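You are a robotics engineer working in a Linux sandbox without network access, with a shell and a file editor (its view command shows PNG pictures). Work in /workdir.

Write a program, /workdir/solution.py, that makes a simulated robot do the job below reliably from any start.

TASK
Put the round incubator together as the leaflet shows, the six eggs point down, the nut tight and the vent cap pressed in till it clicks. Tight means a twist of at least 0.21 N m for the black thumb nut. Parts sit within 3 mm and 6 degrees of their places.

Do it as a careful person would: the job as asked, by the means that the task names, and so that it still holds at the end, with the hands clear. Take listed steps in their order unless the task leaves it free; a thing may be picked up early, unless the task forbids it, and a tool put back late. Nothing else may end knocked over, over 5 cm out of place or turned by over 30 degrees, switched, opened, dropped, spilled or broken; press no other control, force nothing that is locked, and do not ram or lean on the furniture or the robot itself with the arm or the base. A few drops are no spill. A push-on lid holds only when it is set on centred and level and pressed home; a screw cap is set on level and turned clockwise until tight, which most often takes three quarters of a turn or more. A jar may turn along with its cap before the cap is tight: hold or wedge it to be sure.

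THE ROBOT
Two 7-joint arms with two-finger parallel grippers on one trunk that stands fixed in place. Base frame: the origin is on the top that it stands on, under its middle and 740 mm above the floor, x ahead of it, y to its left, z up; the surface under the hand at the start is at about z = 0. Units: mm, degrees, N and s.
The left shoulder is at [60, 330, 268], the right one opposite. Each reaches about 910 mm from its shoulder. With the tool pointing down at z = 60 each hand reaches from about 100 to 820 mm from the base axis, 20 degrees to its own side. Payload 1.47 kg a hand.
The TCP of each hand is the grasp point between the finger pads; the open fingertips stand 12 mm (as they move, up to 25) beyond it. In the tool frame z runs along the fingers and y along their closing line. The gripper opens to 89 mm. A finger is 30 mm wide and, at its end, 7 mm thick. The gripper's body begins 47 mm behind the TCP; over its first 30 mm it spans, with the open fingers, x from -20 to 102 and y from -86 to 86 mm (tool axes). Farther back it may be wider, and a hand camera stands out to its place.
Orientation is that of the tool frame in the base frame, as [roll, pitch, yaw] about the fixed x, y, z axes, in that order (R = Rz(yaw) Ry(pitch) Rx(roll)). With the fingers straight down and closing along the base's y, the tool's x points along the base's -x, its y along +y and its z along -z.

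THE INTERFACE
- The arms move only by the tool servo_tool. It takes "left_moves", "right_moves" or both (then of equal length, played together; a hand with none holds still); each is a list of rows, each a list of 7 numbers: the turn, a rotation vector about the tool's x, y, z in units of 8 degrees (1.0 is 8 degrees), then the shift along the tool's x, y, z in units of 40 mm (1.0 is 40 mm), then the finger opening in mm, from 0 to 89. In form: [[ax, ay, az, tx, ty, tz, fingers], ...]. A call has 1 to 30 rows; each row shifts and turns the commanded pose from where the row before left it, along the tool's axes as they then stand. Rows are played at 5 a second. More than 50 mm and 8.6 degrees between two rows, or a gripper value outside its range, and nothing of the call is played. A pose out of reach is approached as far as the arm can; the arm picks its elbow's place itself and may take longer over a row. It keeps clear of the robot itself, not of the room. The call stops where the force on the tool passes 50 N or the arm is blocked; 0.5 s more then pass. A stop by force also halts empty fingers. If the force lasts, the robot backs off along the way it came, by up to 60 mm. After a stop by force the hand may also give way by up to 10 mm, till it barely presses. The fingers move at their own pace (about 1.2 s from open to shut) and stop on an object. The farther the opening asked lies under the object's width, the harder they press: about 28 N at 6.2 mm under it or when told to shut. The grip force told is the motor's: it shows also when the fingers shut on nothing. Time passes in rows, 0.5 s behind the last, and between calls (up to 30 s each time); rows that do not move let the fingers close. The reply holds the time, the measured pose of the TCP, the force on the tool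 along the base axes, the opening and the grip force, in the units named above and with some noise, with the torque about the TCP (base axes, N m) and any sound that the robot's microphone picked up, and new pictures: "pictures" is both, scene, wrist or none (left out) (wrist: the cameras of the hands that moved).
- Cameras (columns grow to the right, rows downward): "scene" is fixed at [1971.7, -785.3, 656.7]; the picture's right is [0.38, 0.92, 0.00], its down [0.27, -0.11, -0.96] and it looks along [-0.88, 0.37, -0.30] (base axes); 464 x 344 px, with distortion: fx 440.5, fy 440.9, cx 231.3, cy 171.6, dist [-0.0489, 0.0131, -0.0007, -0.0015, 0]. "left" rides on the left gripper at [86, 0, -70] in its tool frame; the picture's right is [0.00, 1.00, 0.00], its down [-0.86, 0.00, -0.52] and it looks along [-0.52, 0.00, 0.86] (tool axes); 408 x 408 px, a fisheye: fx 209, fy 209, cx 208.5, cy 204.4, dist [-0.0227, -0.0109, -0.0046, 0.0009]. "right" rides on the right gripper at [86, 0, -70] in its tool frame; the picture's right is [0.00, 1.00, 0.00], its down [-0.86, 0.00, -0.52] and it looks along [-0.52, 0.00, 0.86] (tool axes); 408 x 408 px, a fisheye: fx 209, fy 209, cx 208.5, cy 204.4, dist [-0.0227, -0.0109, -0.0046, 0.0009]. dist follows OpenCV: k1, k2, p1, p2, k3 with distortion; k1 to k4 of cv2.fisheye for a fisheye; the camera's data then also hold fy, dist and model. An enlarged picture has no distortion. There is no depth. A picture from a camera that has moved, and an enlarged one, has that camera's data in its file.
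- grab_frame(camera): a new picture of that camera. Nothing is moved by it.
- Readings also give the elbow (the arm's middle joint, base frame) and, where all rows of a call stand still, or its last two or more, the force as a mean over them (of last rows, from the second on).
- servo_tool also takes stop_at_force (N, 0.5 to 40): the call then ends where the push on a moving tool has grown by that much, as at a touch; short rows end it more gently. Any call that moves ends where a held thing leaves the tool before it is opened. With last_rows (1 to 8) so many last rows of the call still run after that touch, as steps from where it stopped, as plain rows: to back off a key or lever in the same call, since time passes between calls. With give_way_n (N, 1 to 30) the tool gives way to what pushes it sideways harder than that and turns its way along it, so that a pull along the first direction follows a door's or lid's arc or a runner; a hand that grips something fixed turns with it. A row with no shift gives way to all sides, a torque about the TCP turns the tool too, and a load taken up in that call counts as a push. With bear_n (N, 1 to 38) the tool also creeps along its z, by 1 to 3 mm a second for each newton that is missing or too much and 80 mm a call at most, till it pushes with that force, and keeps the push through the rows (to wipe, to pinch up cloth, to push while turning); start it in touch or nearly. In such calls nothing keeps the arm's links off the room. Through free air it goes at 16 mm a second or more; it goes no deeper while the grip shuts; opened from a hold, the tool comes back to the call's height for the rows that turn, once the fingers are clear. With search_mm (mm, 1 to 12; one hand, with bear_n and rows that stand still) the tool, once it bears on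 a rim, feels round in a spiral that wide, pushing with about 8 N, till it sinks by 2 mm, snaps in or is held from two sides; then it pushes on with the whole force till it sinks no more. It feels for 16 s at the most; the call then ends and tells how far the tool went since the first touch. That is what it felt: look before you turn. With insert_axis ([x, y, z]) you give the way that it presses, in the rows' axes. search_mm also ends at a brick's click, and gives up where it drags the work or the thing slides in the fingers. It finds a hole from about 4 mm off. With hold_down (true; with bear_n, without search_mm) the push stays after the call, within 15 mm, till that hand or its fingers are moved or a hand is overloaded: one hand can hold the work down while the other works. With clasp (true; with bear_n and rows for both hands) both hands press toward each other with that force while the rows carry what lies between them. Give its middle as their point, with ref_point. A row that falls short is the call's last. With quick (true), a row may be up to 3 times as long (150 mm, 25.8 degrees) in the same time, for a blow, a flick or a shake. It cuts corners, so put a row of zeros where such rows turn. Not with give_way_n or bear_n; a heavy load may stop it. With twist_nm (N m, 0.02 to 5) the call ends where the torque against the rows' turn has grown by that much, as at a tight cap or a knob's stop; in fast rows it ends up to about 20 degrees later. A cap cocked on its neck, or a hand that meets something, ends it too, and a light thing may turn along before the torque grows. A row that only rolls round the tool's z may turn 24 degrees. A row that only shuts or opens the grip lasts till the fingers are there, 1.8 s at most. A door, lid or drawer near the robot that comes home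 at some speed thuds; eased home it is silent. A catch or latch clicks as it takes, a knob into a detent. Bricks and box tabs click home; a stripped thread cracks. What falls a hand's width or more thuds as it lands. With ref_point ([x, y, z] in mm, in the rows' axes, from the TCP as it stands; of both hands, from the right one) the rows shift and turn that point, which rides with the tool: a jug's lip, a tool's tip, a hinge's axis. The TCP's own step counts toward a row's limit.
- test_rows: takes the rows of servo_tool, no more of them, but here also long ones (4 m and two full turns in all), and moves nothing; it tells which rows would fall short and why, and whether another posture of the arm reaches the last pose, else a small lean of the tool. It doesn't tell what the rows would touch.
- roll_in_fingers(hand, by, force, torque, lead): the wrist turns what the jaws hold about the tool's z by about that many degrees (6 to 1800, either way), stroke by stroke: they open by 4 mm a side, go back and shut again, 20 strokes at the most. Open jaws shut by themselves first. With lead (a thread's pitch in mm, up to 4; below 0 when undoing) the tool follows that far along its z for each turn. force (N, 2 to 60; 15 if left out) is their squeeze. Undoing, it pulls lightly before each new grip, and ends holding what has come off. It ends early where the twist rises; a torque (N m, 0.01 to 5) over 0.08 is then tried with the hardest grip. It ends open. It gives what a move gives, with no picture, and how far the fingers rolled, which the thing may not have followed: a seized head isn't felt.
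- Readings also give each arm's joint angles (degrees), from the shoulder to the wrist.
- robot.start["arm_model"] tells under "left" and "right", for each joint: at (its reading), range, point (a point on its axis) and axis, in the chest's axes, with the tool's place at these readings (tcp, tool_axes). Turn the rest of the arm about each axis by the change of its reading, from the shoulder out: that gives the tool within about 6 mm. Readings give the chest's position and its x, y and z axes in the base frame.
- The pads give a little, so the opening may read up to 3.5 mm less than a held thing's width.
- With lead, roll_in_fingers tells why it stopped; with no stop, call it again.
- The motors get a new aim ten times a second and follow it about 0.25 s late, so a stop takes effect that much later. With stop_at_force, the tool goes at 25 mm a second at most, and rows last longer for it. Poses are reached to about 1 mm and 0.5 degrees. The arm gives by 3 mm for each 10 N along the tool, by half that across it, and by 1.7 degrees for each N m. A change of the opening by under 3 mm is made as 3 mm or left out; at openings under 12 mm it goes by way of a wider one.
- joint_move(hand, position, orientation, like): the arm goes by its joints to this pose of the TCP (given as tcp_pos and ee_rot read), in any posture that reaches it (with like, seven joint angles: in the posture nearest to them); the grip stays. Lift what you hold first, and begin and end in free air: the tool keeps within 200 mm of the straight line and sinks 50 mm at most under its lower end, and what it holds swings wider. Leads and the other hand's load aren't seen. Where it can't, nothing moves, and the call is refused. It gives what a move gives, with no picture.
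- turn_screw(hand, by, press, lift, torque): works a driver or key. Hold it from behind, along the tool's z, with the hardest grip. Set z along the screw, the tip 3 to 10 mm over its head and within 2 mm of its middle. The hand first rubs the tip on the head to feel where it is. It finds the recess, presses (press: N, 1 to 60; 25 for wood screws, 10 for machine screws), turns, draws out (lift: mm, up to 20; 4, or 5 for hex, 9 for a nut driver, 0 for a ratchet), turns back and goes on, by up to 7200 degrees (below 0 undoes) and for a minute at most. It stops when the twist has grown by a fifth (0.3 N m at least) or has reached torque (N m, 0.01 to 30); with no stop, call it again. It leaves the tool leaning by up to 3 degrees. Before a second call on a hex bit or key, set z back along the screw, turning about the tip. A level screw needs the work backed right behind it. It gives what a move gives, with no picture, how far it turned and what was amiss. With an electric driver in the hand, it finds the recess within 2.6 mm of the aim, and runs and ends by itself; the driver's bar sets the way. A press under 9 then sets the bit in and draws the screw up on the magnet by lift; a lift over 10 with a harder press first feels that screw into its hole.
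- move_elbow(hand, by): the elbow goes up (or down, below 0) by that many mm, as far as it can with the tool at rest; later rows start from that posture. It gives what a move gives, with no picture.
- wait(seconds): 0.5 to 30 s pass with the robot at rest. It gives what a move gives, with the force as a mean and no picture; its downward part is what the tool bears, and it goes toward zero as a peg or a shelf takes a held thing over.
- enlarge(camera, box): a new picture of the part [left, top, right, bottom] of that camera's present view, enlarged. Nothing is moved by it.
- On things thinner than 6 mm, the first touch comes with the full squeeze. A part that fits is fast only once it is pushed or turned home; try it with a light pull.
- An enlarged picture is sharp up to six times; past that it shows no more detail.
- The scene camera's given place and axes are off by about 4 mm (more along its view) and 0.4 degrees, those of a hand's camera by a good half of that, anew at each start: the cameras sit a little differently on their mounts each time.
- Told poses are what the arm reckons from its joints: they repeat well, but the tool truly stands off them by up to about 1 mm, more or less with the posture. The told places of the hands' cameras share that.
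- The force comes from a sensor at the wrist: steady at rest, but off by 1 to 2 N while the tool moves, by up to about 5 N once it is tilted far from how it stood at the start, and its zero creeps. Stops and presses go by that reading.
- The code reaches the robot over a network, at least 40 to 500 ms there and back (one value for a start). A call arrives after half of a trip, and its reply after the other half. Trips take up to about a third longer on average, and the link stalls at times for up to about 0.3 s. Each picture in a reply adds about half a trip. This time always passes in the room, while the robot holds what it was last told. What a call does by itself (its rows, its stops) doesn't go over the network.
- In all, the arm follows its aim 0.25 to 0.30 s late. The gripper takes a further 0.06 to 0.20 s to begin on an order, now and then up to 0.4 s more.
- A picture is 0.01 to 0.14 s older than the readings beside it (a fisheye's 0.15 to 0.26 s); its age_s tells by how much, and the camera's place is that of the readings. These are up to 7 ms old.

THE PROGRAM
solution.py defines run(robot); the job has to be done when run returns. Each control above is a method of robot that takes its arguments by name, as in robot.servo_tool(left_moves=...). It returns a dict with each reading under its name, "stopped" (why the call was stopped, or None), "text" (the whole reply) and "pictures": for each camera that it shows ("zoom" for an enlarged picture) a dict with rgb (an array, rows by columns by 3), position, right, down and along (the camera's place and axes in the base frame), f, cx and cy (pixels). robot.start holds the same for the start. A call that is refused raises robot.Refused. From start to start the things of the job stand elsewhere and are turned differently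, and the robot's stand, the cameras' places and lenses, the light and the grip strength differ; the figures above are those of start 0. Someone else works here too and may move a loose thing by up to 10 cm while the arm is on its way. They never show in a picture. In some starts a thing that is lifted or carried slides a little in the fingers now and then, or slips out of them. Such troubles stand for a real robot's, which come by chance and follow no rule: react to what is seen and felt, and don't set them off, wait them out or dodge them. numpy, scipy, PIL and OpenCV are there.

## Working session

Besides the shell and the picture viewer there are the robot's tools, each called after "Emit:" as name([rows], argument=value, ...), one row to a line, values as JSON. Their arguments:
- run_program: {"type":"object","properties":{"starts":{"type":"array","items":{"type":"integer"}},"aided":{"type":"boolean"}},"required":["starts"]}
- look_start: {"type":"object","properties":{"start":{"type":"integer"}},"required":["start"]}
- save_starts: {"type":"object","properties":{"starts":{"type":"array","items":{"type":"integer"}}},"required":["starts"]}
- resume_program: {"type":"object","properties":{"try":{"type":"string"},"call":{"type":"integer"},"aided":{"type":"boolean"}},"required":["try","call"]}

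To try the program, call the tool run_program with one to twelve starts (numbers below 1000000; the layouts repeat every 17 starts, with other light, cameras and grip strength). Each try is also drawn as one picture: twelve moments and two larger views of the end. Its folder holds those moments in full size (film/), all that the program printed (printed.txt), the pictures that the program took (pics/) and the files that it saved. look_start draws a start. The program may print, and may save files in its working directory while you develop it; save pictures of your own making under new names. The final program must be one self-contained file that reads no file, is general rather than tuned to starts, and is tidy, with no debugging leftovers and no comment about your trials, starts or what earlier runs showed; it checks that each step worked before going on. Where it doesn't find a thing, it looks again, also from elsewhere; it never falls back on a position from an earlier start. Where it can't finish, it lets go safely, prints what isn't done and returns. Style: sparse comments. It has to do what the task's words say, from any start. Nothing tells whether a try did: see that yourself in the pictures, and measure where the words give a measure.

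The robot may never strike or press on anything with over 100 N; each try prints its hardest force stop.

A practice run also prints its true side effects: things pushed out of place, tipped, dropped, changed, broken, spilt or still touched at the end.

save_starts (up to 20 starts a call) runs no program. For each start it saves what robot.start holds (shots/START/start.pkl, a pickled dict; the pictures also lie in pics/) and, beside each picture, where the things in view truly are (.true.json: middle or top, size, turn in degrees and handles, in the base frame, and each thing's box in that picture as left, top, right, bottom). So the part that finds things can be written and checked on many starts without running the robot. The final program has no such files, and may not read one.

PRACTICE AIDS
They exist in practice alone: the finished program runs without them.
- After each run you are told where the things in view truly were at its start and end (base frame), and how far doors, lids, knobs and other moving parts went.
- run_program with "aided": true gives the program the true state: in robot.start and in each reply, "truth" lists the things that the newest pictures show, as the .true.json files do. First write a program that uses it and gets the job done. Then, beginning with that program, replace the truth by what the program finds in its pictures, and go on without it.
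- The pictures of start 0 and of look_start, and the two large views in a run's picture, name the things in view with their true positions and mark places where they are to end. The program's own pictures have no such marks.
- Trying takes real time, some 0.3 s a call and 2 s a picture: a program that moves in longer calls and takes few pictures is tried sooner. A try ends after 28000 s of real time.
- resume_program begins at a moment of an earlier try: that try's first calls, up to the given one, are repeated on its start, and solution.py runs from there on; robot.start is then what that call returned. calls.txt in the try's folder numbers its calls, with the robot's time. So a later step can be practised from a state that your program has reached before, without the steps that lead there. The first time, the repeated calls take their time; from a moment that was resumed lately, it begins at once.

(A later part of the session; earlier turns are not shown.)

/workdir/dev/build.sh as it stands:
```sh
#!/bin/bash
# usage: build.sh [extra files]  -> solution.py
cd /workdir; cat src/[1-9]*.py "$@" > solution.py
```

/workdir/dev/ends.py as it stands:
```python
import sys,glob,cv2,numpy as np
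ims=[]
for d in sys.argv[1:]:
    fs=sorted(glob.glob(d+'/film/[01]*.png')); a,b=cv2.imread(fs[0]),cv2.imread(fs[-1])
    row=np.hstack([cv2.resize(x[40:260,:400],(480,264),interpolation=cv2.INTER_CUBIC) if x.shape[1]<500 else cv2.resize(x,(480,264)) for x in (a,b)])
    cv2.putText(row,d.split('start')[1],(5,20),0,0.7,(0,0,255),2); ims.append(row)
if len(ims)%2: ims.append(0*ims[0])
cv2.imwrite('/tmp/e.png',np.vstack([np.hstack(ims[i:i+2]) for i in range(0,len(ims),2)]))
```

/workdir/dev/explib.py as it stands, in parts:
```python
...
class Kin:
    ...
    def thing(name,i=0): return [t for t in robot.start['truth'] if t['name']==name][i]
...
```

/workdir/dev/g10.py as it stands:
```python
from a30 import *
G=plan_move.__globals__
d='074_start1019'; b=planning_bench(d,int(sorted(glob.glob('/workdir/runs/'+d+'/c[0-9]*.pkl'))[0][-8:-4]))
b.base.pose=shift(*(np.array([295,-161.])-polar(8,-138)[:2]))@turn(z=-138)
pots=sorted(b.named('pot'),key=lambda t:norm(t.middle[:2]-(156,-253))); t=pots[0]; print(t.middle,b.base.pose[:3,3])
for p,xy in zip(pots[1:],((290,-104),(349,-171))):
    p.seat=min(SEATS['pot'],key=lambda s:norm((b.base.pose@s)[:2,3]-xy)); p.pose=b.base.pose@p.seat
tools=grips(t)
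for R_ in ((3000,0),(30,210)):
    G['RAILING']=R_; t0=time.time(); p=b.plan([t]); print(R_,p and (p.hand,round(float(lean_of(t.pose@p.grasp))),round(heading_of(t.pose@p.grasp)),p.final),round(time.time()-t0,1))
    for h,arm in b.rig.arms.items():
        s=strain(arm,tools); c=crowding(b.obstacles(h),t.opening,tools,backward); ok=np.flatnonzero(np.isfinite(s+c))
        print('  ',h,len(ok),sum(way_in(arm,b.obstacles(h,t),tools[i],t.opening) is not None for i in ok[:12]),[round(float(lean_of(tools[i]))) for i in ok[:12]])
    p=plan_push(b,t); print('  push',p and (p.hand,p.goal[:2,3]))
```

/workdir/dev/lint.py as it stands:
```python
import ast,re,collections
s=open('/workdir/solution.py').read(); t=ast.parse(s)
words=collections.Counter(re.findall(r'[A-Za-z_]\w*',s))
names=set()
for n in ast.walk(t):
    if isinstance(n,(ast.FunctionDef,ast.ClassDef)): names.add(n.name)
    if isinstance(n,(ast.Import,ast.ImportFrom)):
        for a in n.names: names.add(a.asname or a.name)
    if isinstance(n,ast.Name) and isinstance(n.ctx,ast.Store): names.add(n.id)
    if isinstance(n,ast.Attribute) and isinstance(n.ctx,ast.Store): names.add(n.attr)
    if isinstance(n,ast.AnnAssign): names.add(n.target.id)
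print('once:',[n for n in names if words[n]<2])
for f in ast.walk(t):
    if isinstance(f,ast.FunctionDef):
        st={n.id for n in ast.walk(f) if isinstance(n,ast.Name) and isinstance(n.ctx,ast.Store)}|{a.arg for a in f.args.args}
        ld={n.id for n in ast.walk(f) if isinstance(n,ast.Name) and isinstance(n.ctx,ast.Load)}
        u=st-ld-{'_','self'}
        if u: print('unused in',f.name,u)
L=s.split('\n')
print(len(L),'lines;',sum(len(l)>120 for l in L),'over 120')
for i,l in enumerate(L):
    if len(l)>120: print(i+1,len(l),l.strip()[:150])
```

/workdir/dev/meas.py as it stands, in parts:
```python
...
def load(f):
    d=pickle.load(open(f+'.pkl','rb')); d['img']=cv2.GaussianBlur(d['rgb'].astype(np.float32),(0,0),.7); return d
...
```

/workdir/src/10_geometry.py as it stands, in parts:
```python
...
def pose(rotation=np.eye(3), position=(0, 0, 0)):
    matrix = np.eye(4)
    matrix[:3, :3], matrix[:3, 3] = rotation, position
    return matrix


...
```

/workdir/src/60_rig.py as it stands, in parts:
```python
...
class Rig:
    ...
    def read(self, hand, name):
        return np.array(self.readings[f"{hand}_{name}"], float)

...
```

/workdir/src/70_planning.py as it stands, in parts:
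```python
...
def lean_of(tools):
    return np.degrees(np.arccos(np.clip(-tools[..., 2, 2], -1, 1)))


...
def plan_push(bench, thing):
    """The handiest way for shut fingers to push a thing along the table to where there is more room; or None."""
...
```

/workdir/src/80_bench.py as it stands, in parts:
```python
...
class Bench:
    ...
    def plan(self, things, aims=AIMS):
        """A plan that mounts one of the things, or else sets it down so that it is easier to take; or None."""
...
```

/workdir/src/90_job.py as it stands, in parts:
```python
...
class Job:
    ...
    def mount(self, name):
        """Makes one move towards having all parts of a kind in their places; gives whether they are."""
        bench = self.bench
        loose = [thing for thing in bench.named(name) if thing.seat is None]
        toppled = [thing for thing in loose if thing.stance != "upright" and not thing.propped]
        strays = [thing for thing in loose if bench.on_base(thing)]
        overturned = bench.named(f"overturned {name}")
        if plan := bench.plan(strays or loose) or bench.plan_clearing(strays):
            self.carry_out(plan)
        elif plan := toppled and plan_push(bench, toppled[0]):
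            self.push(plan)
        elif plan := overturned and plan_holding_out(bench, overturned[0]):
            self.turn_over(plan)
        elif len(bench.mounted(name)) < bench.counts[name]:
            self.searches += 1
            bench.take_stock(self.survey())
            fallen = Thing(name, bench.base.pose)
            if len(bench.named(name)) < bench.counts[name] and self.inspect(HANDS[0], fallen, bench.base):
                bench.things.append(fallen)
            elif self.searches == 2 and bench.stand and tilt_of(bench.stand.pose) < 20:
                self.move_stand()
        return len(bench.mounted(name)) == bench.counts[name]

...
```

View /workdir/runs/086_start1042/film.png

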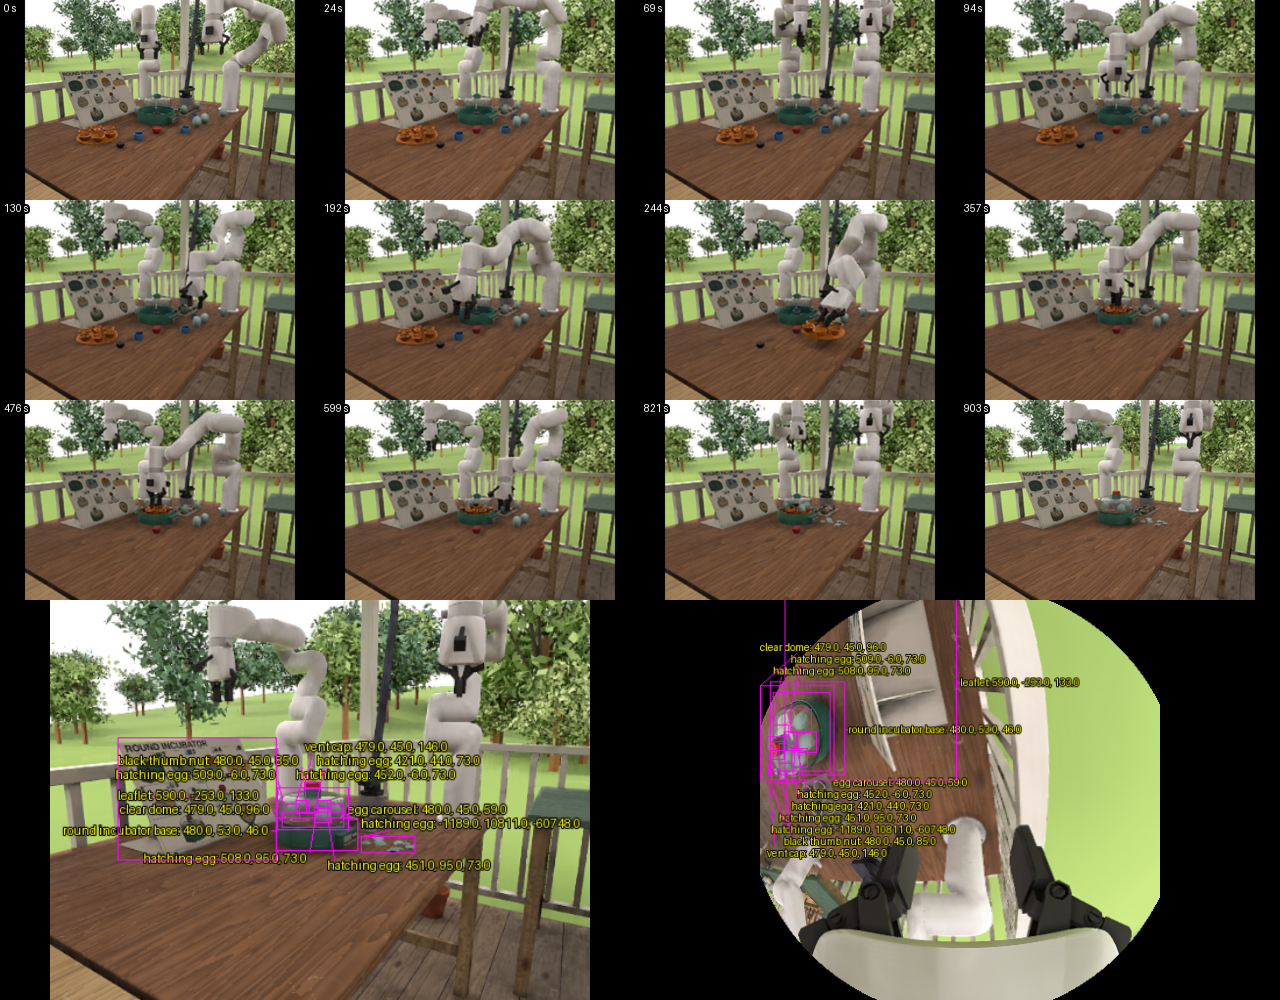

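```bash
cd /workdir; sed -n 231,302p runs/086_start1042/calls.txt | awk '{printf "%s:%s:%s ", $1,$2,substr($4,1,5)}'; python - <<'EOF'
import glob,cv2,numpy as np,json,os
fs=[f for f in sorted(glob.glob('runs/086_start1042/pics/*.png'))]
out=[]
for f in fs:
    j=json.load(open(f[:-4]+'.json')); n=int(os.path.basename(f)[:3])
    if 250<n<345:
        p,a=np.array(j['position']),np.array(j['along']); q=p+a*(30-p[2])/a[2]
        im=cv2.resize(cv2.imread(f),(300,300)); cv2.putText(im,f"{n} {q[0]:.0f},{q[1]:.0f}",(4,18),0,.6,(0,255,0),2); out.append(im)
out=out[:24]
while len(out)%6: out.append(0*out[0])
cv2.imwrite('/tmp/r.png',np.vstack([np.hstack(out[i:i+6]) for i in range(0,len(out),6)]))
EOF
python - <<'EOF'
p='/workdir/src/90_job.py'; s=open(p).read()
old='''        toppled = [thing for thing in loose if thing.stance != "upright" and not thing.propped]
'''
new='''        stuck = [thing for thing in loose if (thing.stance != "upright" or self.searches > 1) and not thing.propped]
'''
assert old in s
open(p,'w').write(s.replace(old,new).replace("elif plan := toppled and plan_push(bench, toppled[0]):","elif plan := stuck and plan_push(bench, stuck[0]):"))
EOF
cd dev; cat >> g10.py <<'EOF'
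t.pose=p.goal; g=b.plan([t]); print('after push',g and (g.hand,round(float(lean_of(t.pose@g.grasp))),g.final))
EOF
timeout 30 python g10.py | tail -1
```

```text
231:550.7:grab_ 232:555.2:joint 233:557.7:joint 234:557.9:test_ 235:561.1:servo 236:561.4:enlar 237:562.7:servo 238:565.7:servo 239:566.0:enlar 240:568.3:servo 241:570.7:servo 242:571.0:enlar 243:571.4:enlar 244:573.0:servo 245:575.0:servo 246:576.2:servo 247:577.4:servo 248:578.6:servo 249:580.8:servo 250:582.2:servo 251:583.6:servo 252:583.9:enlar 253:587.5:servo 254:589.5:joint 255:591.4:joint 256:591.6:test_ 257:594.0:servo 258:594.3:enlar 259:595.7:servo 260:598.7:servo 261:598.9:enlar 262:601.3:servo 263:603.5:servo 264:603.7:enlar 265:606.2:servo 266:606.5:enlar 267:606.9:enlar 268:608.6:servo 269:610.4:servo 270:611.5:servo 271:612.7:servo 272:613.9:servo 273:616.2:servo 274:617.3:servo 275:618.7:servo 276:619.0:enlar 277:620.3:test_ 278:622.4:servo 279:622.7:enlar 280:624.1:servo 281:627.0:servo 282:627.3:enlar 283:629.4:servo 284:632.0:servo 285:632.3:enlar 286:635.0:servo 287:635.2:enlar 288:635.6:enlar 289:637.2:servo 290:639.1:servo 291:640.3:servo 292:642.6:servo 293:643.9:servo 294:645.3:servo 295:645.6:enlar 296:649.4:servo 297:651.1:joint 298:651.3:test_ 299:653.7:servo 300:654.0:enlar 301:657.5:wait 302:659.9:servo after push ('left', 12, True)
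```

View /tmp/r.png

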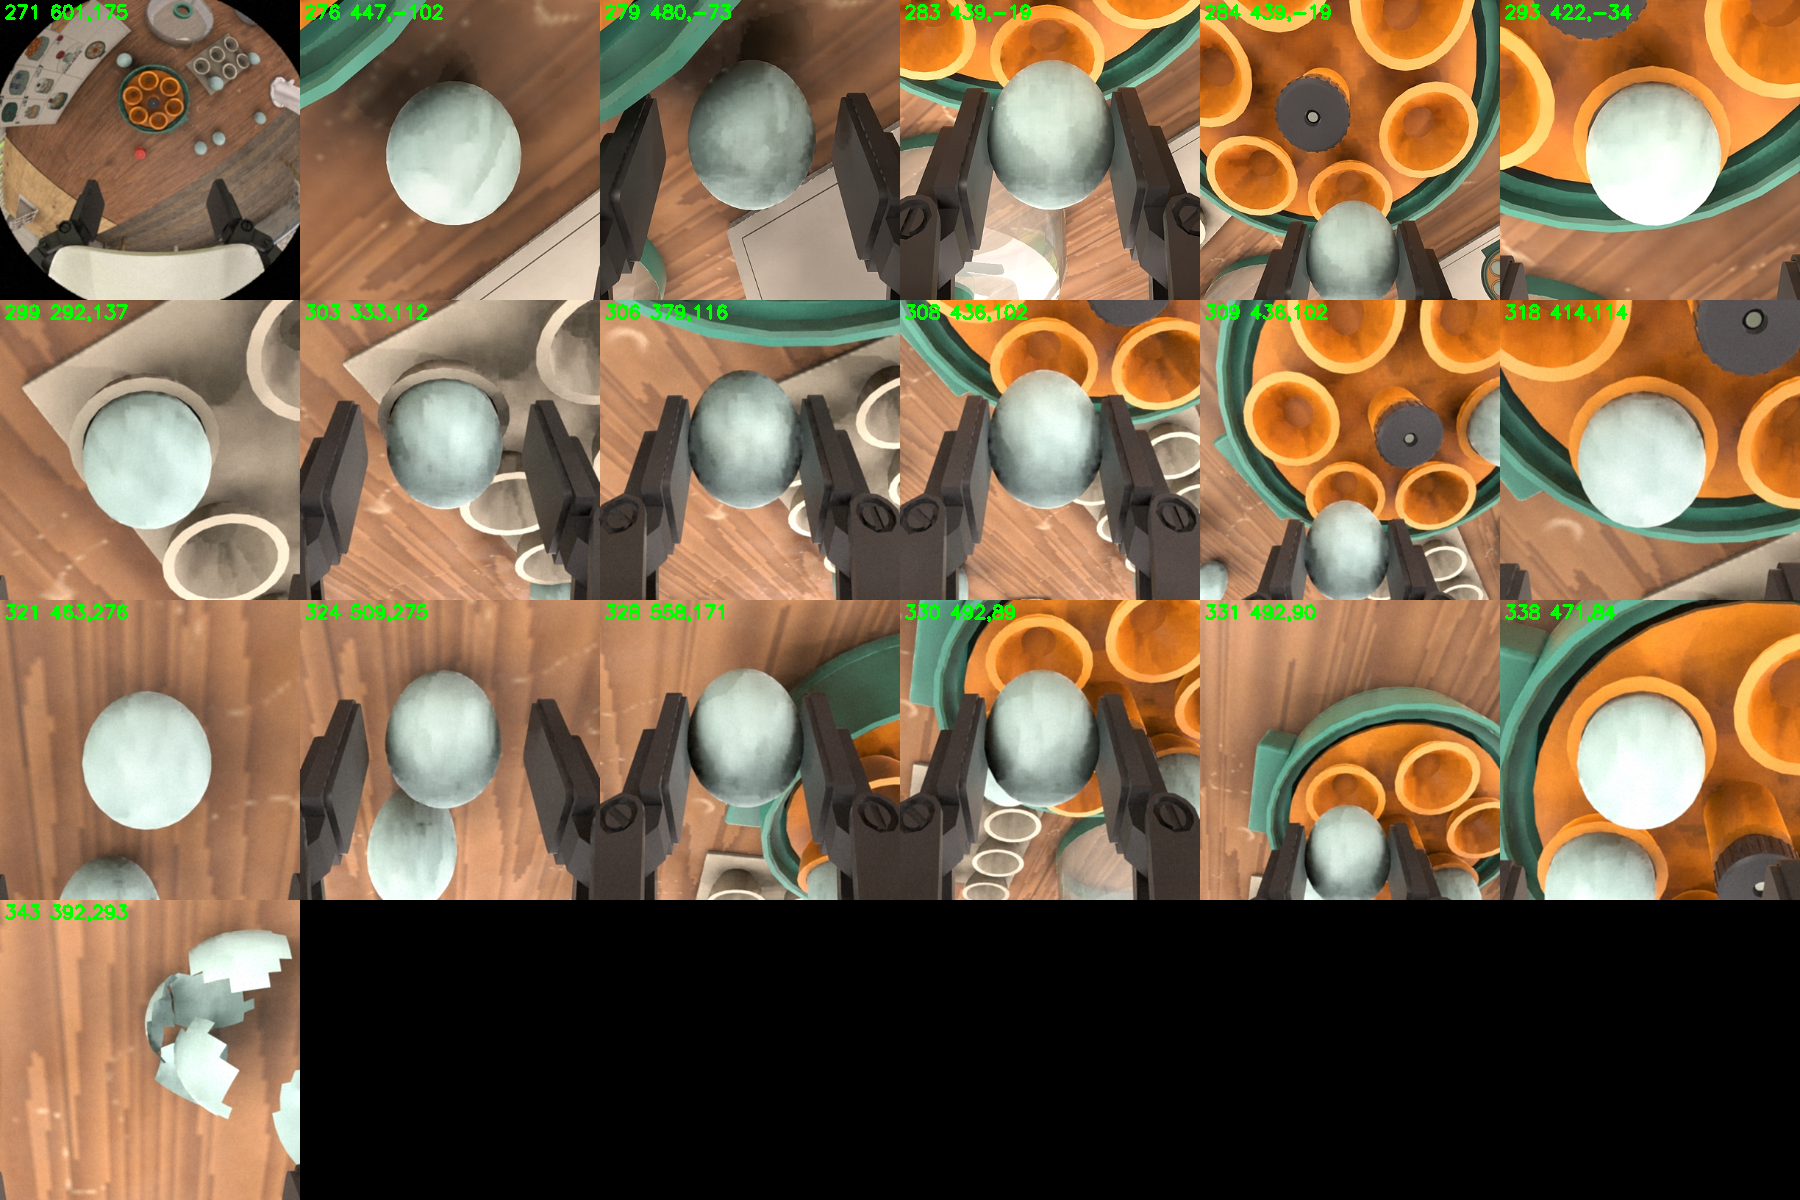

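```bash
cd /workdir; dev/build.sh; python dev/lint.py; diff final_candidate_086.py solution.py; cp solution.py final_candidate_087.py; grep -H "END real" runs/07[34]_*/log.txt | cut -c1-70
```

```text
once: []
2391 lines; 0 over 120
2233c2233
<         toppled = [thing for thing in loose if thing.stance != "upright" and not thing.propped]
---
>         stuck = [thing for thing in loose if (thing.stance != "upright" or self.searches > 1) and not thing.propped]
2238c2238
<         elif plan := toppled and plan_push(bench, toppled[0]):
---
>         elif plan := stuck and plan_push(bench, stuck[0]):
runs/073_start1009/log.txt: 964.0 #565 END real 1596
runs/073_start1010/log.txt:1049.4 #547 END real 1658
runs/073_start1011/log.txt: 942.3 #469 END real 1575
runs/073_start1012/log.txt: 924.8 #458 END real 1540
runs/073_start1013/log.txt: 831.9 #449 END real 1414
runs/073_start1014/log.txt: 968.3 #540 END real 1532
runs/074_start1015/log.txt:1064.4 #550 END real 1783
runs/074_start1016/log.txt:1357.5 #780 END real 1946
runs/074_start1017/log.txt: 839.8 #458 END real 1417
runs/074_start1018/log.txt: 867.5 #479 END real 1427
runs/074_start1019/log.txt:1049.6 #530 END real 1694
runs/074_start1021/log.txt:1021.5 #609 END real 1664
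```

Emit:
run_program(starts=[1045,1046,1047,1048,1049,1050,1051])

```text
start 1045: the program ran to its end; ended at 918 s after 511 calls; force stops 0; side effects: none; picture: runs/087_start1045/film.png
truly, at the start (base frame, mm): round incubator base middle [410.0, 20.0, 46.0], turned 86.0 degrees; water pot middle [12.0, -164.0, 13.0], turned 162.0 degrees; water pot middle [231.0, -306.0, 13.0], turned -97.0 degrees; water pot middle [322.0, -151.0, 13.0], turned 56.0 degrees; egg carousel middle [165.0, -74.0, 17.0], turned -2.0 degrees; hatching egg middle [476.0, -328.0, 27.0], turned 84.0 degrees; hatching egg middle [592.0, -292.0, 27.0], turned -116.0 degrees; hatching egg middle [702.0, -244.0, 27.0], turned -74.0 degrees; hatching egg middle [465.0, -152.0, 27.0], turned 20.0 degrees; hatching egg middle [392.0, -158.0, 27.0], turned -15.0 degrees; hatching egg middle [829.0, -134.0, 27.0], turned -122.0 degrees; clear dome middle [662.0, 84.0, 48.0], turned -4.0 degrees; black thumb nut middle [69.0, 196.0, 9.0], turned -127.0 degrees; vent cap middle [43.0, -236.0, 13.0], turned 63.0 degrees; leaflet middle [452.0, 305.0, 133.0], turned -1.0 degrees; hatching egg holder middle [655.0, -100.0, 13.0], turned 0.0 degrees
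truly, at the end (base frame, mm): round incubator base middle [410.0, 20.0, 46.0], turned 86.0 degrees; egg carousel middle [403.0, 20.0, 59.0], turned 25.0 degrees; hatching egg middle [351.0, -4.0, 73.0], turned 79.0 degrees; hatching egg middle [455.0, 46.0, 73.0], turned -58.0 degrees; hatching egg middle [354.0, 53.0, 73.0], turned 16.0 degrees; hatching egg middle [451.0, -12.0, 73.0], turned -6.0 degrees; hatching egg middle [398.0, -37.0, 73.0], turned -5.0 degrees; hatching egg middle [408.0, 79.0, 73.0], turned -156.0 degrees; clear dome middle [402.0, 19.0, 96.0], turned -23.0 degrees; black thumb nut middle [402.0, 20.0, 85.0], turned -125.0 degrees; vent cap middle [402.0, 19.0, 146.0], turned 58.0 degrees; leaflet middle [452.0, 305.0, 133.0], turned -1.0 degrees
the carousel is not where it was expected
the right hand did not get through: stopped in row 6 (right hand): the held thing left the tool; the commanded pose is now the measured one
The incubator is put together.

start 1046: the program ran to its end; ended at 979 s after 509 calls; force stops 0; side effects: none; picture: runs/087_start1046/film.png
truly, at the start (base frame, mm): round incubator base middle [420.0, -172.0, 46.0], turned -87.0 degrees; water pot middle [383.0, -4.0, 13.0], turned -175.0 degrees; water pot middle [238.0, -290.0, 13.0], turned 53.0 degrees; water pot middle [22.0, 112.0, 13.0], turned 53.0 degrees; egg carousel middle [200.0, 74.0, 17.0], turned -4.0 degrees; hatching egg middle [386.0, 136.0, 27.0], turned 142.0 degrees; hatching egg middle [525.0, 94.0, 27.0], turned 95.0 degrees; hatching egg middle [509.0, 27.0, 27.0], turned -158.0 degrees; hatching egg middle [584.0, -238.0, 27.0], turned 138.0 degrees; hatching egg middle [829.0, -113.0, 27.0], turned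 -168.0 degrees; hatching egg middle [707.0, -265.0, 27.0], turned 136.0 degrees; clear dome middle [673.0, 90.0, 48.0], turned 1.0 degrees; black thumb nut middle [59.0, -87.0, 9.0], turned 147.0 degrees; vent cap middle [167.0, -159.0, 13.0], turned -96.0 degrees; leaflet middle [375.0, 310.0, 133.0], turned 1.0 degrees; hatching egg holder middle [655.0, -100.0, 13.0], turned 0.0 degrees
truly, at the end (base frame, mm): round incubator base middle [420.0, -173.0, 46.0], turned -87.0 degrees; water pot middle [376.0, -174.0, 27.0], turned 152.0 degrees; water pot middle [456.0, -215.0, 27.0], turned 10.0 degrees; water pot middle [452.0, -126.0, 27.0], turned 176.0 degrees; egg carousel middle [428.0, -173.0, 59.0], turned -27.0 degrees; hatching egg middle [381.0, -204.0, 73.0], turned -170.0 degrees; hatching egg middle [377.0, -146.0, 73.0], turned 68.0 degrees; hatching egg middle [425.0, -115.0, 73.0], turned -154.0 degrees; hatching egg middle [481.0, -198.0, 73.0], turned 143.0 degrees; hatching egg middle [477.0, -140.0, 73.0], turned -150.0 degrees; hatching egg middle [432.0, -231.0, 73.0], turned -176.0 degrees; clear dome middle [430.0, -172.0, 96.0], turned -41.0 degrees; black thumb nut middle [428.0, -172.0, 85.0], turned 65.0 degrees; vent cap middle [430.0, -172.0, 146.0], turned -123.0 degrees; leaflet middle [375.0, 310.0, 133.0], turned 1.0 degrees
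the pot slipped out
the egg does not sit in the fingers as it should
The incubator is put together.

start 1047: the program ran to its end; ended at 799 s after 443 calls; force stops 0; side effects: none; picture: runs/087_start1047/film.png
truly, at the start (base frame, mm): round incubator base middle [494.0, 57.0, 46.0], turned -180.0 degrees; water pot middle [585.0, 341.0, 13.0], turned 142.0 degrees; water pot middle [678.0, 210.0, 13.0], turned -119.0 degrees; water pot middle [710.0, 123.0, 13.0], turned 155.0 degrees; egg carousel middle [733.0, -67.0, 17.0], turned 178.0 degrees; hatching egg middle [586.0, 209.0, 27.0], turned -140.0 degrees; hatching egg middle [467.0, -131.0, 27.0], turned 6.0 degrees; hatching egg middle [234.0, 210.0, 27.0], turned 147.0 degrees; hatching egg middle [330.0, 119.0, 31.0], turned -180.0 degrees; hatching egg middle [461.0, 255.0, 27.0], turned -176.0 degrees; hatching egg middle [144.0, 211.0, 27.0], turned -160.0 degrees; clear dome middle [247.0, -89.0, 48.0], turned 180.0 degrees; black thumb nut middle [885.0, 92.0, 9.0], turned 53.0 degrees; vent cap middle [848.0, 216.0, 13.0], turned -41.0 degrees; leaflet middle [464.0, -316.0, 133.0], turned -180.0 degrees; hatching egg holder middle [265.0, 86.0, 13.0], turned -180.0 degrees
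truly, at the end (base frame, mm): round incubator base middle [494.0, 57.0, 46.0], turned -180.0 degrees; egg carousel middle [494.0, 49.0, 59.0], turned -180.0 degrees; hatching egg middle [553.0, 49.0, 73.0], turned -155.0 degrees; hatching egg middle [466.0, -1.0, 73.0], turned 6.0 degrees; hatching egg middle [437.0, 49.0, 73.0], turned 72.0 degrees; hatching egg middle [466.0, 100.0, 73.0], turned -179.0 degrees; hatching egg middle [524.0, 99.0, 73.0], turned -177.0 degrees; hatching egg middle [523.0, -2.0, 73.0], turned 124.0 degrees; clear dome middle [494.0, 50.0, 96.0], turned 180.0 degrees; black thumb nut middle [494.0, 49.0, 85.0], turned 25.0 degrees; vent cap middle [494.0, 50.0, 146.0], turned -56.0 degrees; leaflet middle [464.0, -316.0, 133.0], turned -180.0 degrees
The incubator is put together.

start 1048: the program ran to its end; ended at 1086 s after 658 calls; force stops 0; side effects: none; picture: runs/087_start1048/film.png
truly, at the start (base frame, mm): round incubator base middle [480.0, 100.0, 46.0], turned -92.0 degrees; water pot middle [631.0, 203.0, 13.0], turned 6.0 degrees; water pot middle [831.0, 216.0, 13.0], turned -22.0 degrees; water pot middle [904.0, 186.0, 13.0], turned -32.0 degrees; egg carousel middle [704.0, 8.0, 17.0], turned -179.0 degrees; hatching egg middle [311.0, 67.0, 31.0], turned -180.0 degrees; hatching egg middle [180.0, 215.0, 27.0], turned -109.0 degrees; hatching egg middle [179.0, 67.0, 31.0], turned -180.0 degrees; hatching egg middle [302.0, 290.0, 27.0], turned -85.0 degrees; hatching egg middle [486.0, -60.0, 27.0], turned -29.0 degrees; hatching egg middle [92.0, 207.0, 27.0], turned -53.0 degrees; clear dome middle [233.0, -80.0, 48.0], turned -180.0 degrees; black thumb nut middle [677.0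, 273.0, 9.0], turned -83.0 degrees; vent cap middle [866.0, 22.0, 13.0], turned -37.0 degrees; hatching egg holder middle [245.0, 100.0, 13.0], turned -180.0 degrees
truly, at the end (base frame, mm): round incubator base middle [480.0, 101.0, 46.0], turned -92.0 degrees; egg carousel middle [488.0, 100.0, 59.0], turned -152.0 degrees; hatching egg middle [439.0, 131.0, 73.0], turned -167.0 degrees; hatching egg middle [491.0, 158.0, 73.0], turned -51.0 degrees; hatching egg middle [438.0, 73.0, 73.0], turned -165.0 degrees; hatching egg middle [540.0, 127.0, 73.0], turned -87.0 degrees; hatching egg middle [485.0, 42.0, 73.0], turned -31.0 degrees; hatching egg middle [537.0, 68.0, 73.0], turned -107.0 degrees; clear dome middle [488.0, 100.0, 96.0], turned 163.0 degrees; black thumb nut middle [488.0, 100.0, 85.0], turned -114.0 degrees; vent cap middle [488.0, 100.0, 146.0], turned -51.0 degrees
the left hand did not get through: stopped in row 14 (left hand): the held thing left the tool; the commanded pose is now the measured one
the egg is not where it was expected
the left hand did not get through: stopped in row 9 (left hand): the held thing left the tool; the commanded pose is now the measured one
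The incubator is put together.

start 1049: the program ran to its end; ended at 983 s after 543 calls; force stops 0; side effects: none; picture: runs/087_start1049/film.png
truly, at the start (base frame, mm): round incubator base middle [480.0, 53.0, 46.0], turned -180.0 degrees; water pot middle [713.0, 205.0, 13.0], turned -124.0 degrees; water pot middle [844.0, 64.0, 13.0], turned -106.0 degrees; water pot middle [912.0, 165.0, 13.0], turned -39.0 degrees; egg carousel middle [687.0, -21.0, 17.0], turned 91.0 degrees; hatching egg middle [394.0, 226.0, 27.0], turned -177.0 degrees; hatching egg middle [417.0, -132.0, 27.0], turned -41.0 degrees; hatching egg middle [150.0, 68.0, 31.0], turned 174.0 degrees; hatching egg middle [469.0, 219.0, 27.0], turned -76.0 degrees; hatching egg middle [500.0, -136.0, 27.0], turned -101.0 degrees; hatching egg middle [301.0, 267.0, 21.0], turned 97.0 degrees; clear dome middle [260.0, -90.0, 48.0], turned -180.0 degrees; black thumb nut middle [681.0, 310.0, 9.0], turned -74.0 degrees; vent cap middle [802.0, -194.0, 13.0], turned -138.0 degrees; leaflet middle [472.0, -308.0, 133.0], turned -178.0 degrees; hatching egg holder middle [219.0, 95.0, 13.0], turned 174.0 degrees
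truly, at the end (base frame, mm): round incubator base middle [480.0, 53.0, 46.0], turned 180.0 degrees; egg carousel middle [480.0, 46.0, 59.0], turned 120.0 degrees; hatching egg middle [509.0, 96.0, 73.0], turned -178.0 degrees; hatching egg middle [538.0, 46.0, 73.0], turned -42.0 degrees; hatching egg middle [422.0, 46.0, 73.0], turned 175.0 degrees; hatching egg middle [451.0, 96.0, 73.0], turned -91.0 degrees; hatching egg middle [451.0, -5.0, 73.0], turned -101.0 degrees; hatching egg middle [509.0, -4.0, 73.0], turned -1.0 degrees; clear dome middle [480.0, 46.0, 96.0], turned 180.0 degrees; black thumb nut middle [480.0, 45.0, 85.0], turned -119.0 degrees; vent cap middle [480.0, 46.0, 146.0], turned -107.0 degrees; leaflet middle [472.0, -308.0, 133.0], turned -178.0 degrees
The incubator is put together.

start 1050: the program ran to its end; ended at 958 s after 518 calls; force stops 0; side effects: none; picture: runs/087_start1050/film.png
truly, at the start (base frame, mm): round incubator base middle [488.0, 38.0, 46.0], turned -178.0 degrees; water pot middle [591.0, -132.0, 13.0], turned 56.0 degrees; water pot middle [725.0, 252.0, 13.0], turned 106.0 degrees; water pot middle [864.0, -9.0, 13.0], turned 85.0 degrees; egg carousel middle [730.0, 61.0, 17.0], turned -172.0 degrees; hatching egg middle [589.0, 260.0, 27.0], turned 60.0 degrees; hatching egg middle [258.0, 73.0, 31.0], turned -178.0 degrees; hatching egg middle [110.0, 105.0, 27.0], turned 54.0 degrees; hatching egg middle [304.0, 232.0, 27.0], turned 58.0 degrees; hatching egg middle [432.0, 262.0, 27.0], turned 56.0 degrees; hatching egg middle [274.0, 321.0, 27.0], turned 1.0 degrees; clear dome middle [257.0, -82.0, 48.0], turned 176.0 degrees; black thumb nut middle [745.0,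 -102.0, 9.0], turned 86.0 degrees; vent cap middle [859.0, 219.0, 13.0], turned -20.0 degrees; leaflet middle [505.0, -313.0, 133.0], turned 179.0 degrees; hatching egg holder middle [257.0, 106.0, 13.0], turned -178.0 degrees
truly, at the end (base frame, mm): round incubator base middle [488.0, 38.0, 46.0], turned -178.0 degrees; egg carousel middle [488.0, 29.0, 59.0], turned -177.0 degrees; hatching egg middle [546.0, 32.0, 73.0], turned 33.0 degrees; hatching egg middle [431.0, 27.0, 73.0], turned -176.0 degrees; hatching egg middle [520.0, -19.0, 73.0], turned 152.0 degrees; hatching egg middle [462.0, -22.0, 73.0], turned 1.0 degrees; hatching egg middle [515.0, 81.0, 73.0], turned 92.0 degrees; hatching egg middle [457.0, 78.0, 73.0], turned 48.0 degrees; clear dome middle [488.0, 29.0, 96.0], turned 179.0 degrees; black thumb nut middle [488.0, 30.0, 85.0], turned 93.0 degrees; vent cap middle [488.0, 29.0, 146.0], turned -32.0 degrees; leaflet middle [505.0, -313.0, 133.0], turned 179.0 degrees
the left hand did not get through: stopped in row 5 (left hand): the held thing left the tool; the commanded pose is now the measured one
The incubator is put together.

start 1051: the program ran to its end; ended at 1302 s after 644 calls; force stops 0; side effects: none; picture: runs/087_start1051/film.png
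truly, at the start (base frame, mm): round incubator base middle [434.0, -70.0, 46.0], turned 5.0 degrees; water pot middle [491.0, 131.0, 13.0], turned -173.0 degrees; water pot middle [599.0, 183.0, 13.0], turned -166.0 degrees; water pot middle [616.0, 275.0, 13.0], turned 119.0 degrees; egg carousel middle [656.0, -2.0, 17.0], turned 175.0 degrees; hatching egg middle [268.0, 65.0, 31.0], turned -178.0 degrees; hatching egg middle [41.0, 211.0, 27.0], turned 174.0 degrees; hatching egg middle [374.0, 202.0, 27.0], turned -66.0 degrees; hatching egg middle [274.0, 318.0, 27.0], turned -12.0 degrees; hatching egg middle [286.0, 253.0, 27.0], turned 0.0 degrees; hatching egg middle [134.0, 127.0, 31.0], turned -178.0 degrees; clear dome middle [183.0, -94.0, 48.0], turned 176.0 degrees; black thumb nut middle [785.0, -102.0, 9.0], turned -121.0 degrees; vent cap middle [857.0, 108.0, 13.0], turned -104.0 degrees; leaflet middle [430.0, -319.0, 133.0], turned -180.0 degrees; hatching egg holder middle [201.0, 96.0, 13.0], turned -178.0 degrees
truly, at the end (base frame, mm): round incubator base middle [431.0, -71.0, 46.0], turned 6.0 degrees; egg carousel middle [431.0, -63.0, 59.0], turned -174.0 degrees; hatching egg middle [397.0, -16.0, 73.0], turned -173.0 degrees; hatching egg middle [465.0, -110.0, 73.0], turned -74.0 degrees; hatching egg middle [488.0, -56.0, 73.0], turned -90.0 degrees; hatching egg middle [454.0, -10.0, 73.0], turned -21.0 degrees; hatching egg middle [373.0, -69.0, 73.0], turned 51.0 degrees; hatching egg middle [407.0, -115.0, 73.0], turned -23.0 degrees; clear dome middle [431.0, -64.0, 96.0], turned 153.0 degrees; black thumb nut middle [430.0, -63.0, 85.0], turned -115.0 degrees; vent cap middle [431.0, -64.0, 146.0], turned -127.0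 degrees; leaflet middle [430.0, -319.0, 133.0], turned -180.0 degrees
the egg is not where it was expected
the left arm cannot go the planned way
the left arm cannot go the planned way
the right arm cannot go the planned way
the left arm cannot go the planned way
the left arm cannot go the planned way
the left arm cannot go the planned way
the left arm cannot go the planned way
The incubator is put together.
```

```bash
cd /workdir; cmp solution.py final_candidate_087.py && echo same; python dev/ends.py runs/086_start10{39,40,43,44} runs/087_start*
```

```text
same
```

View /tmp/e.png

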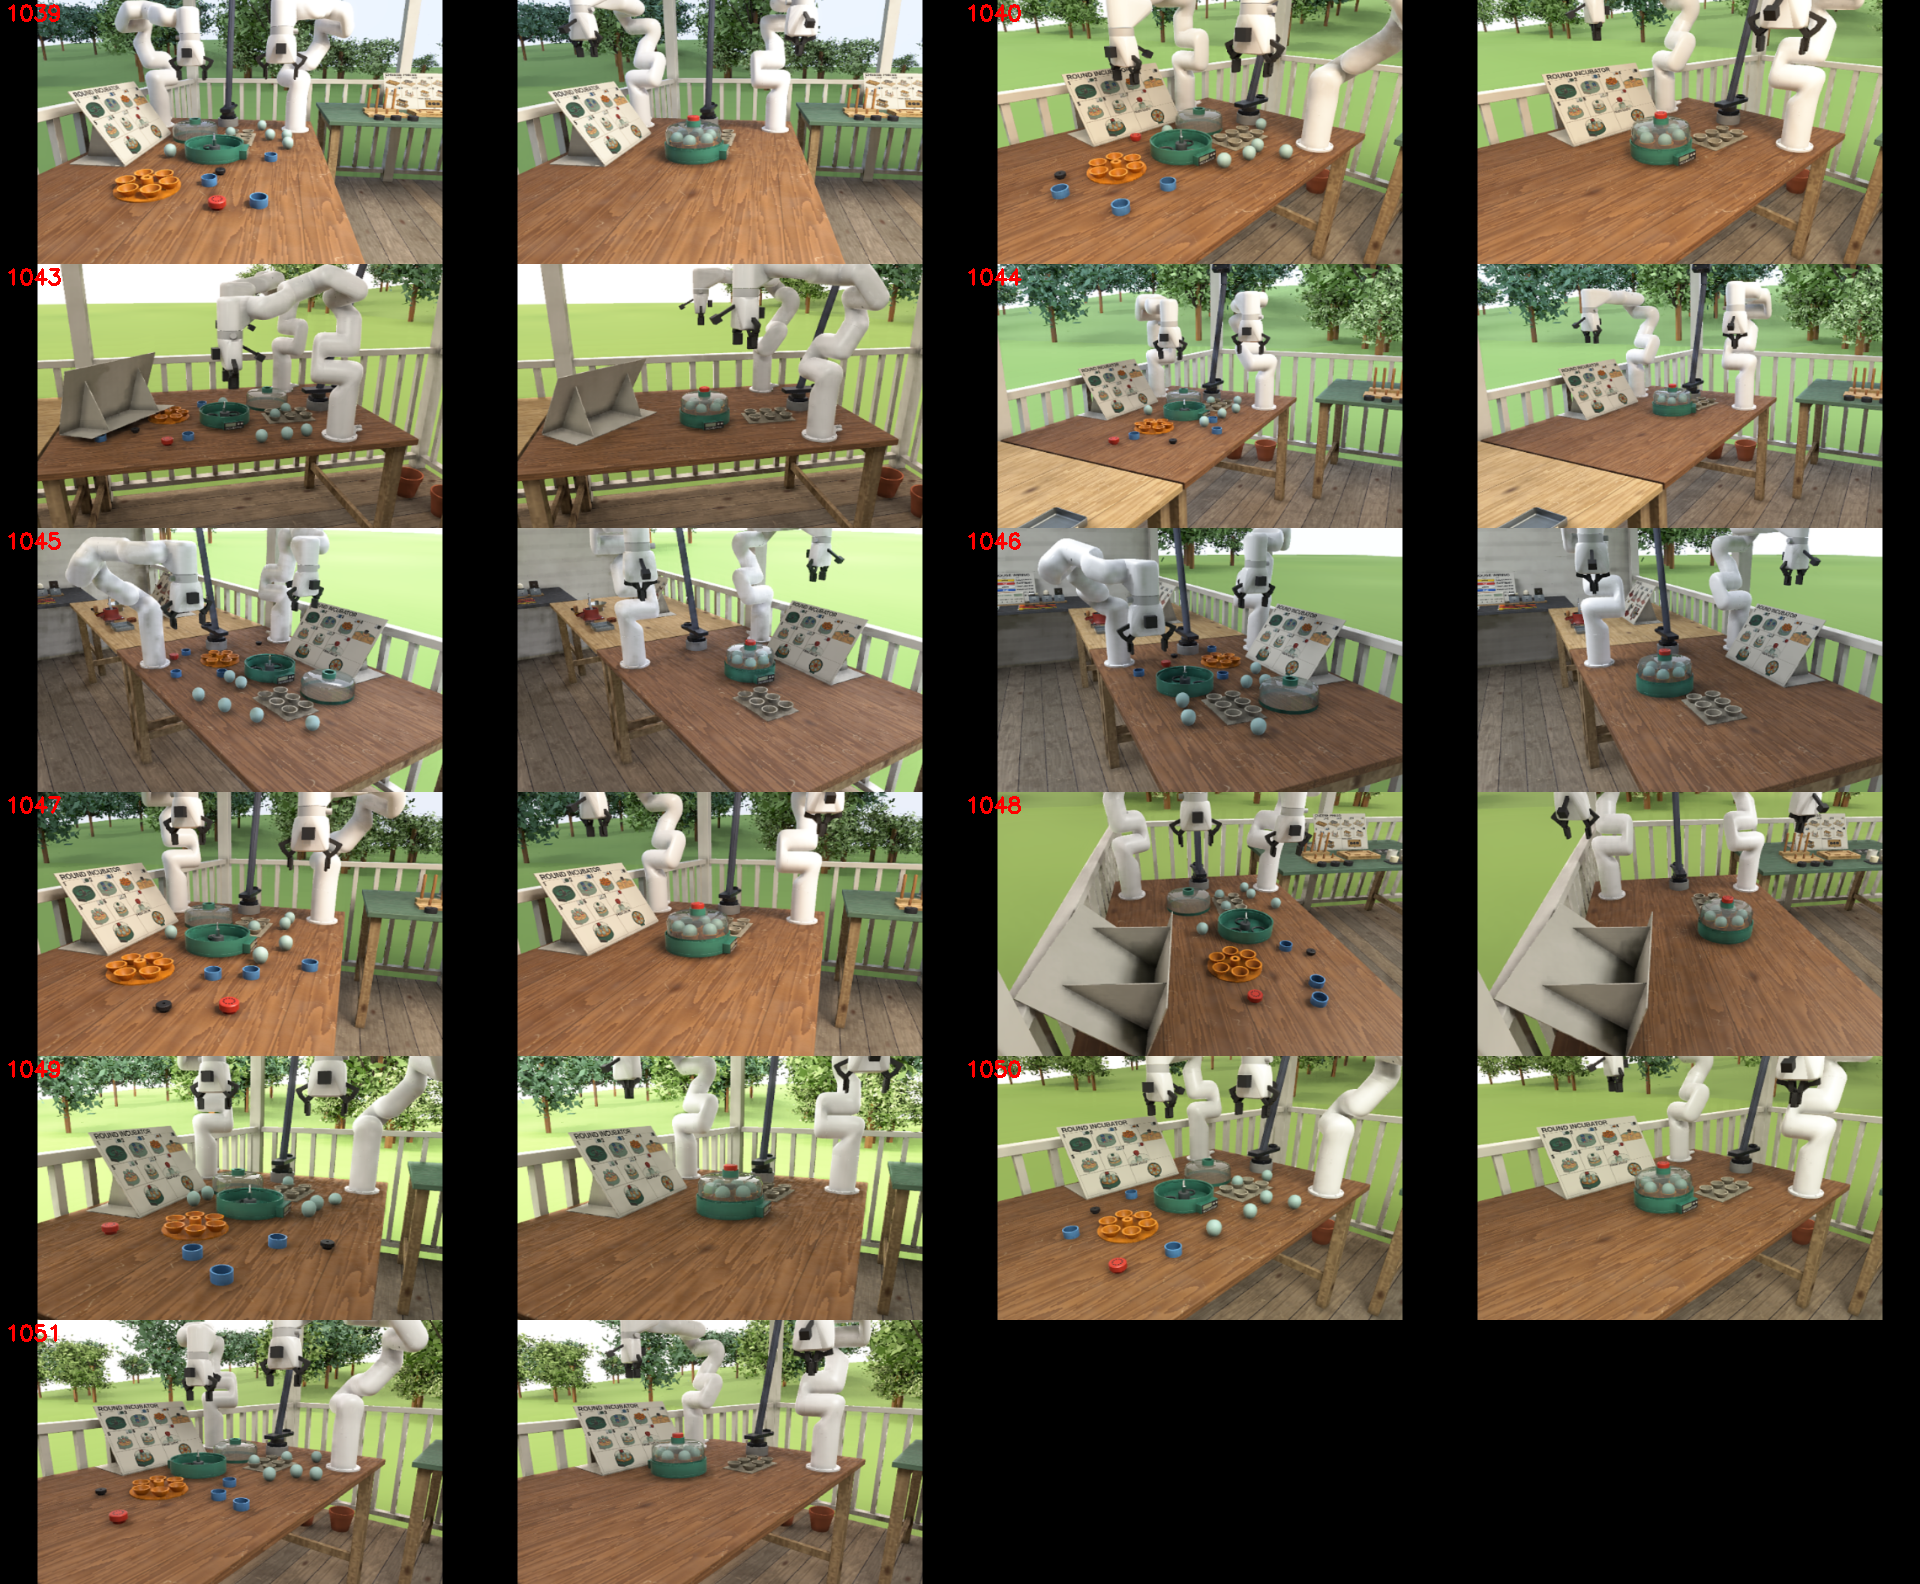

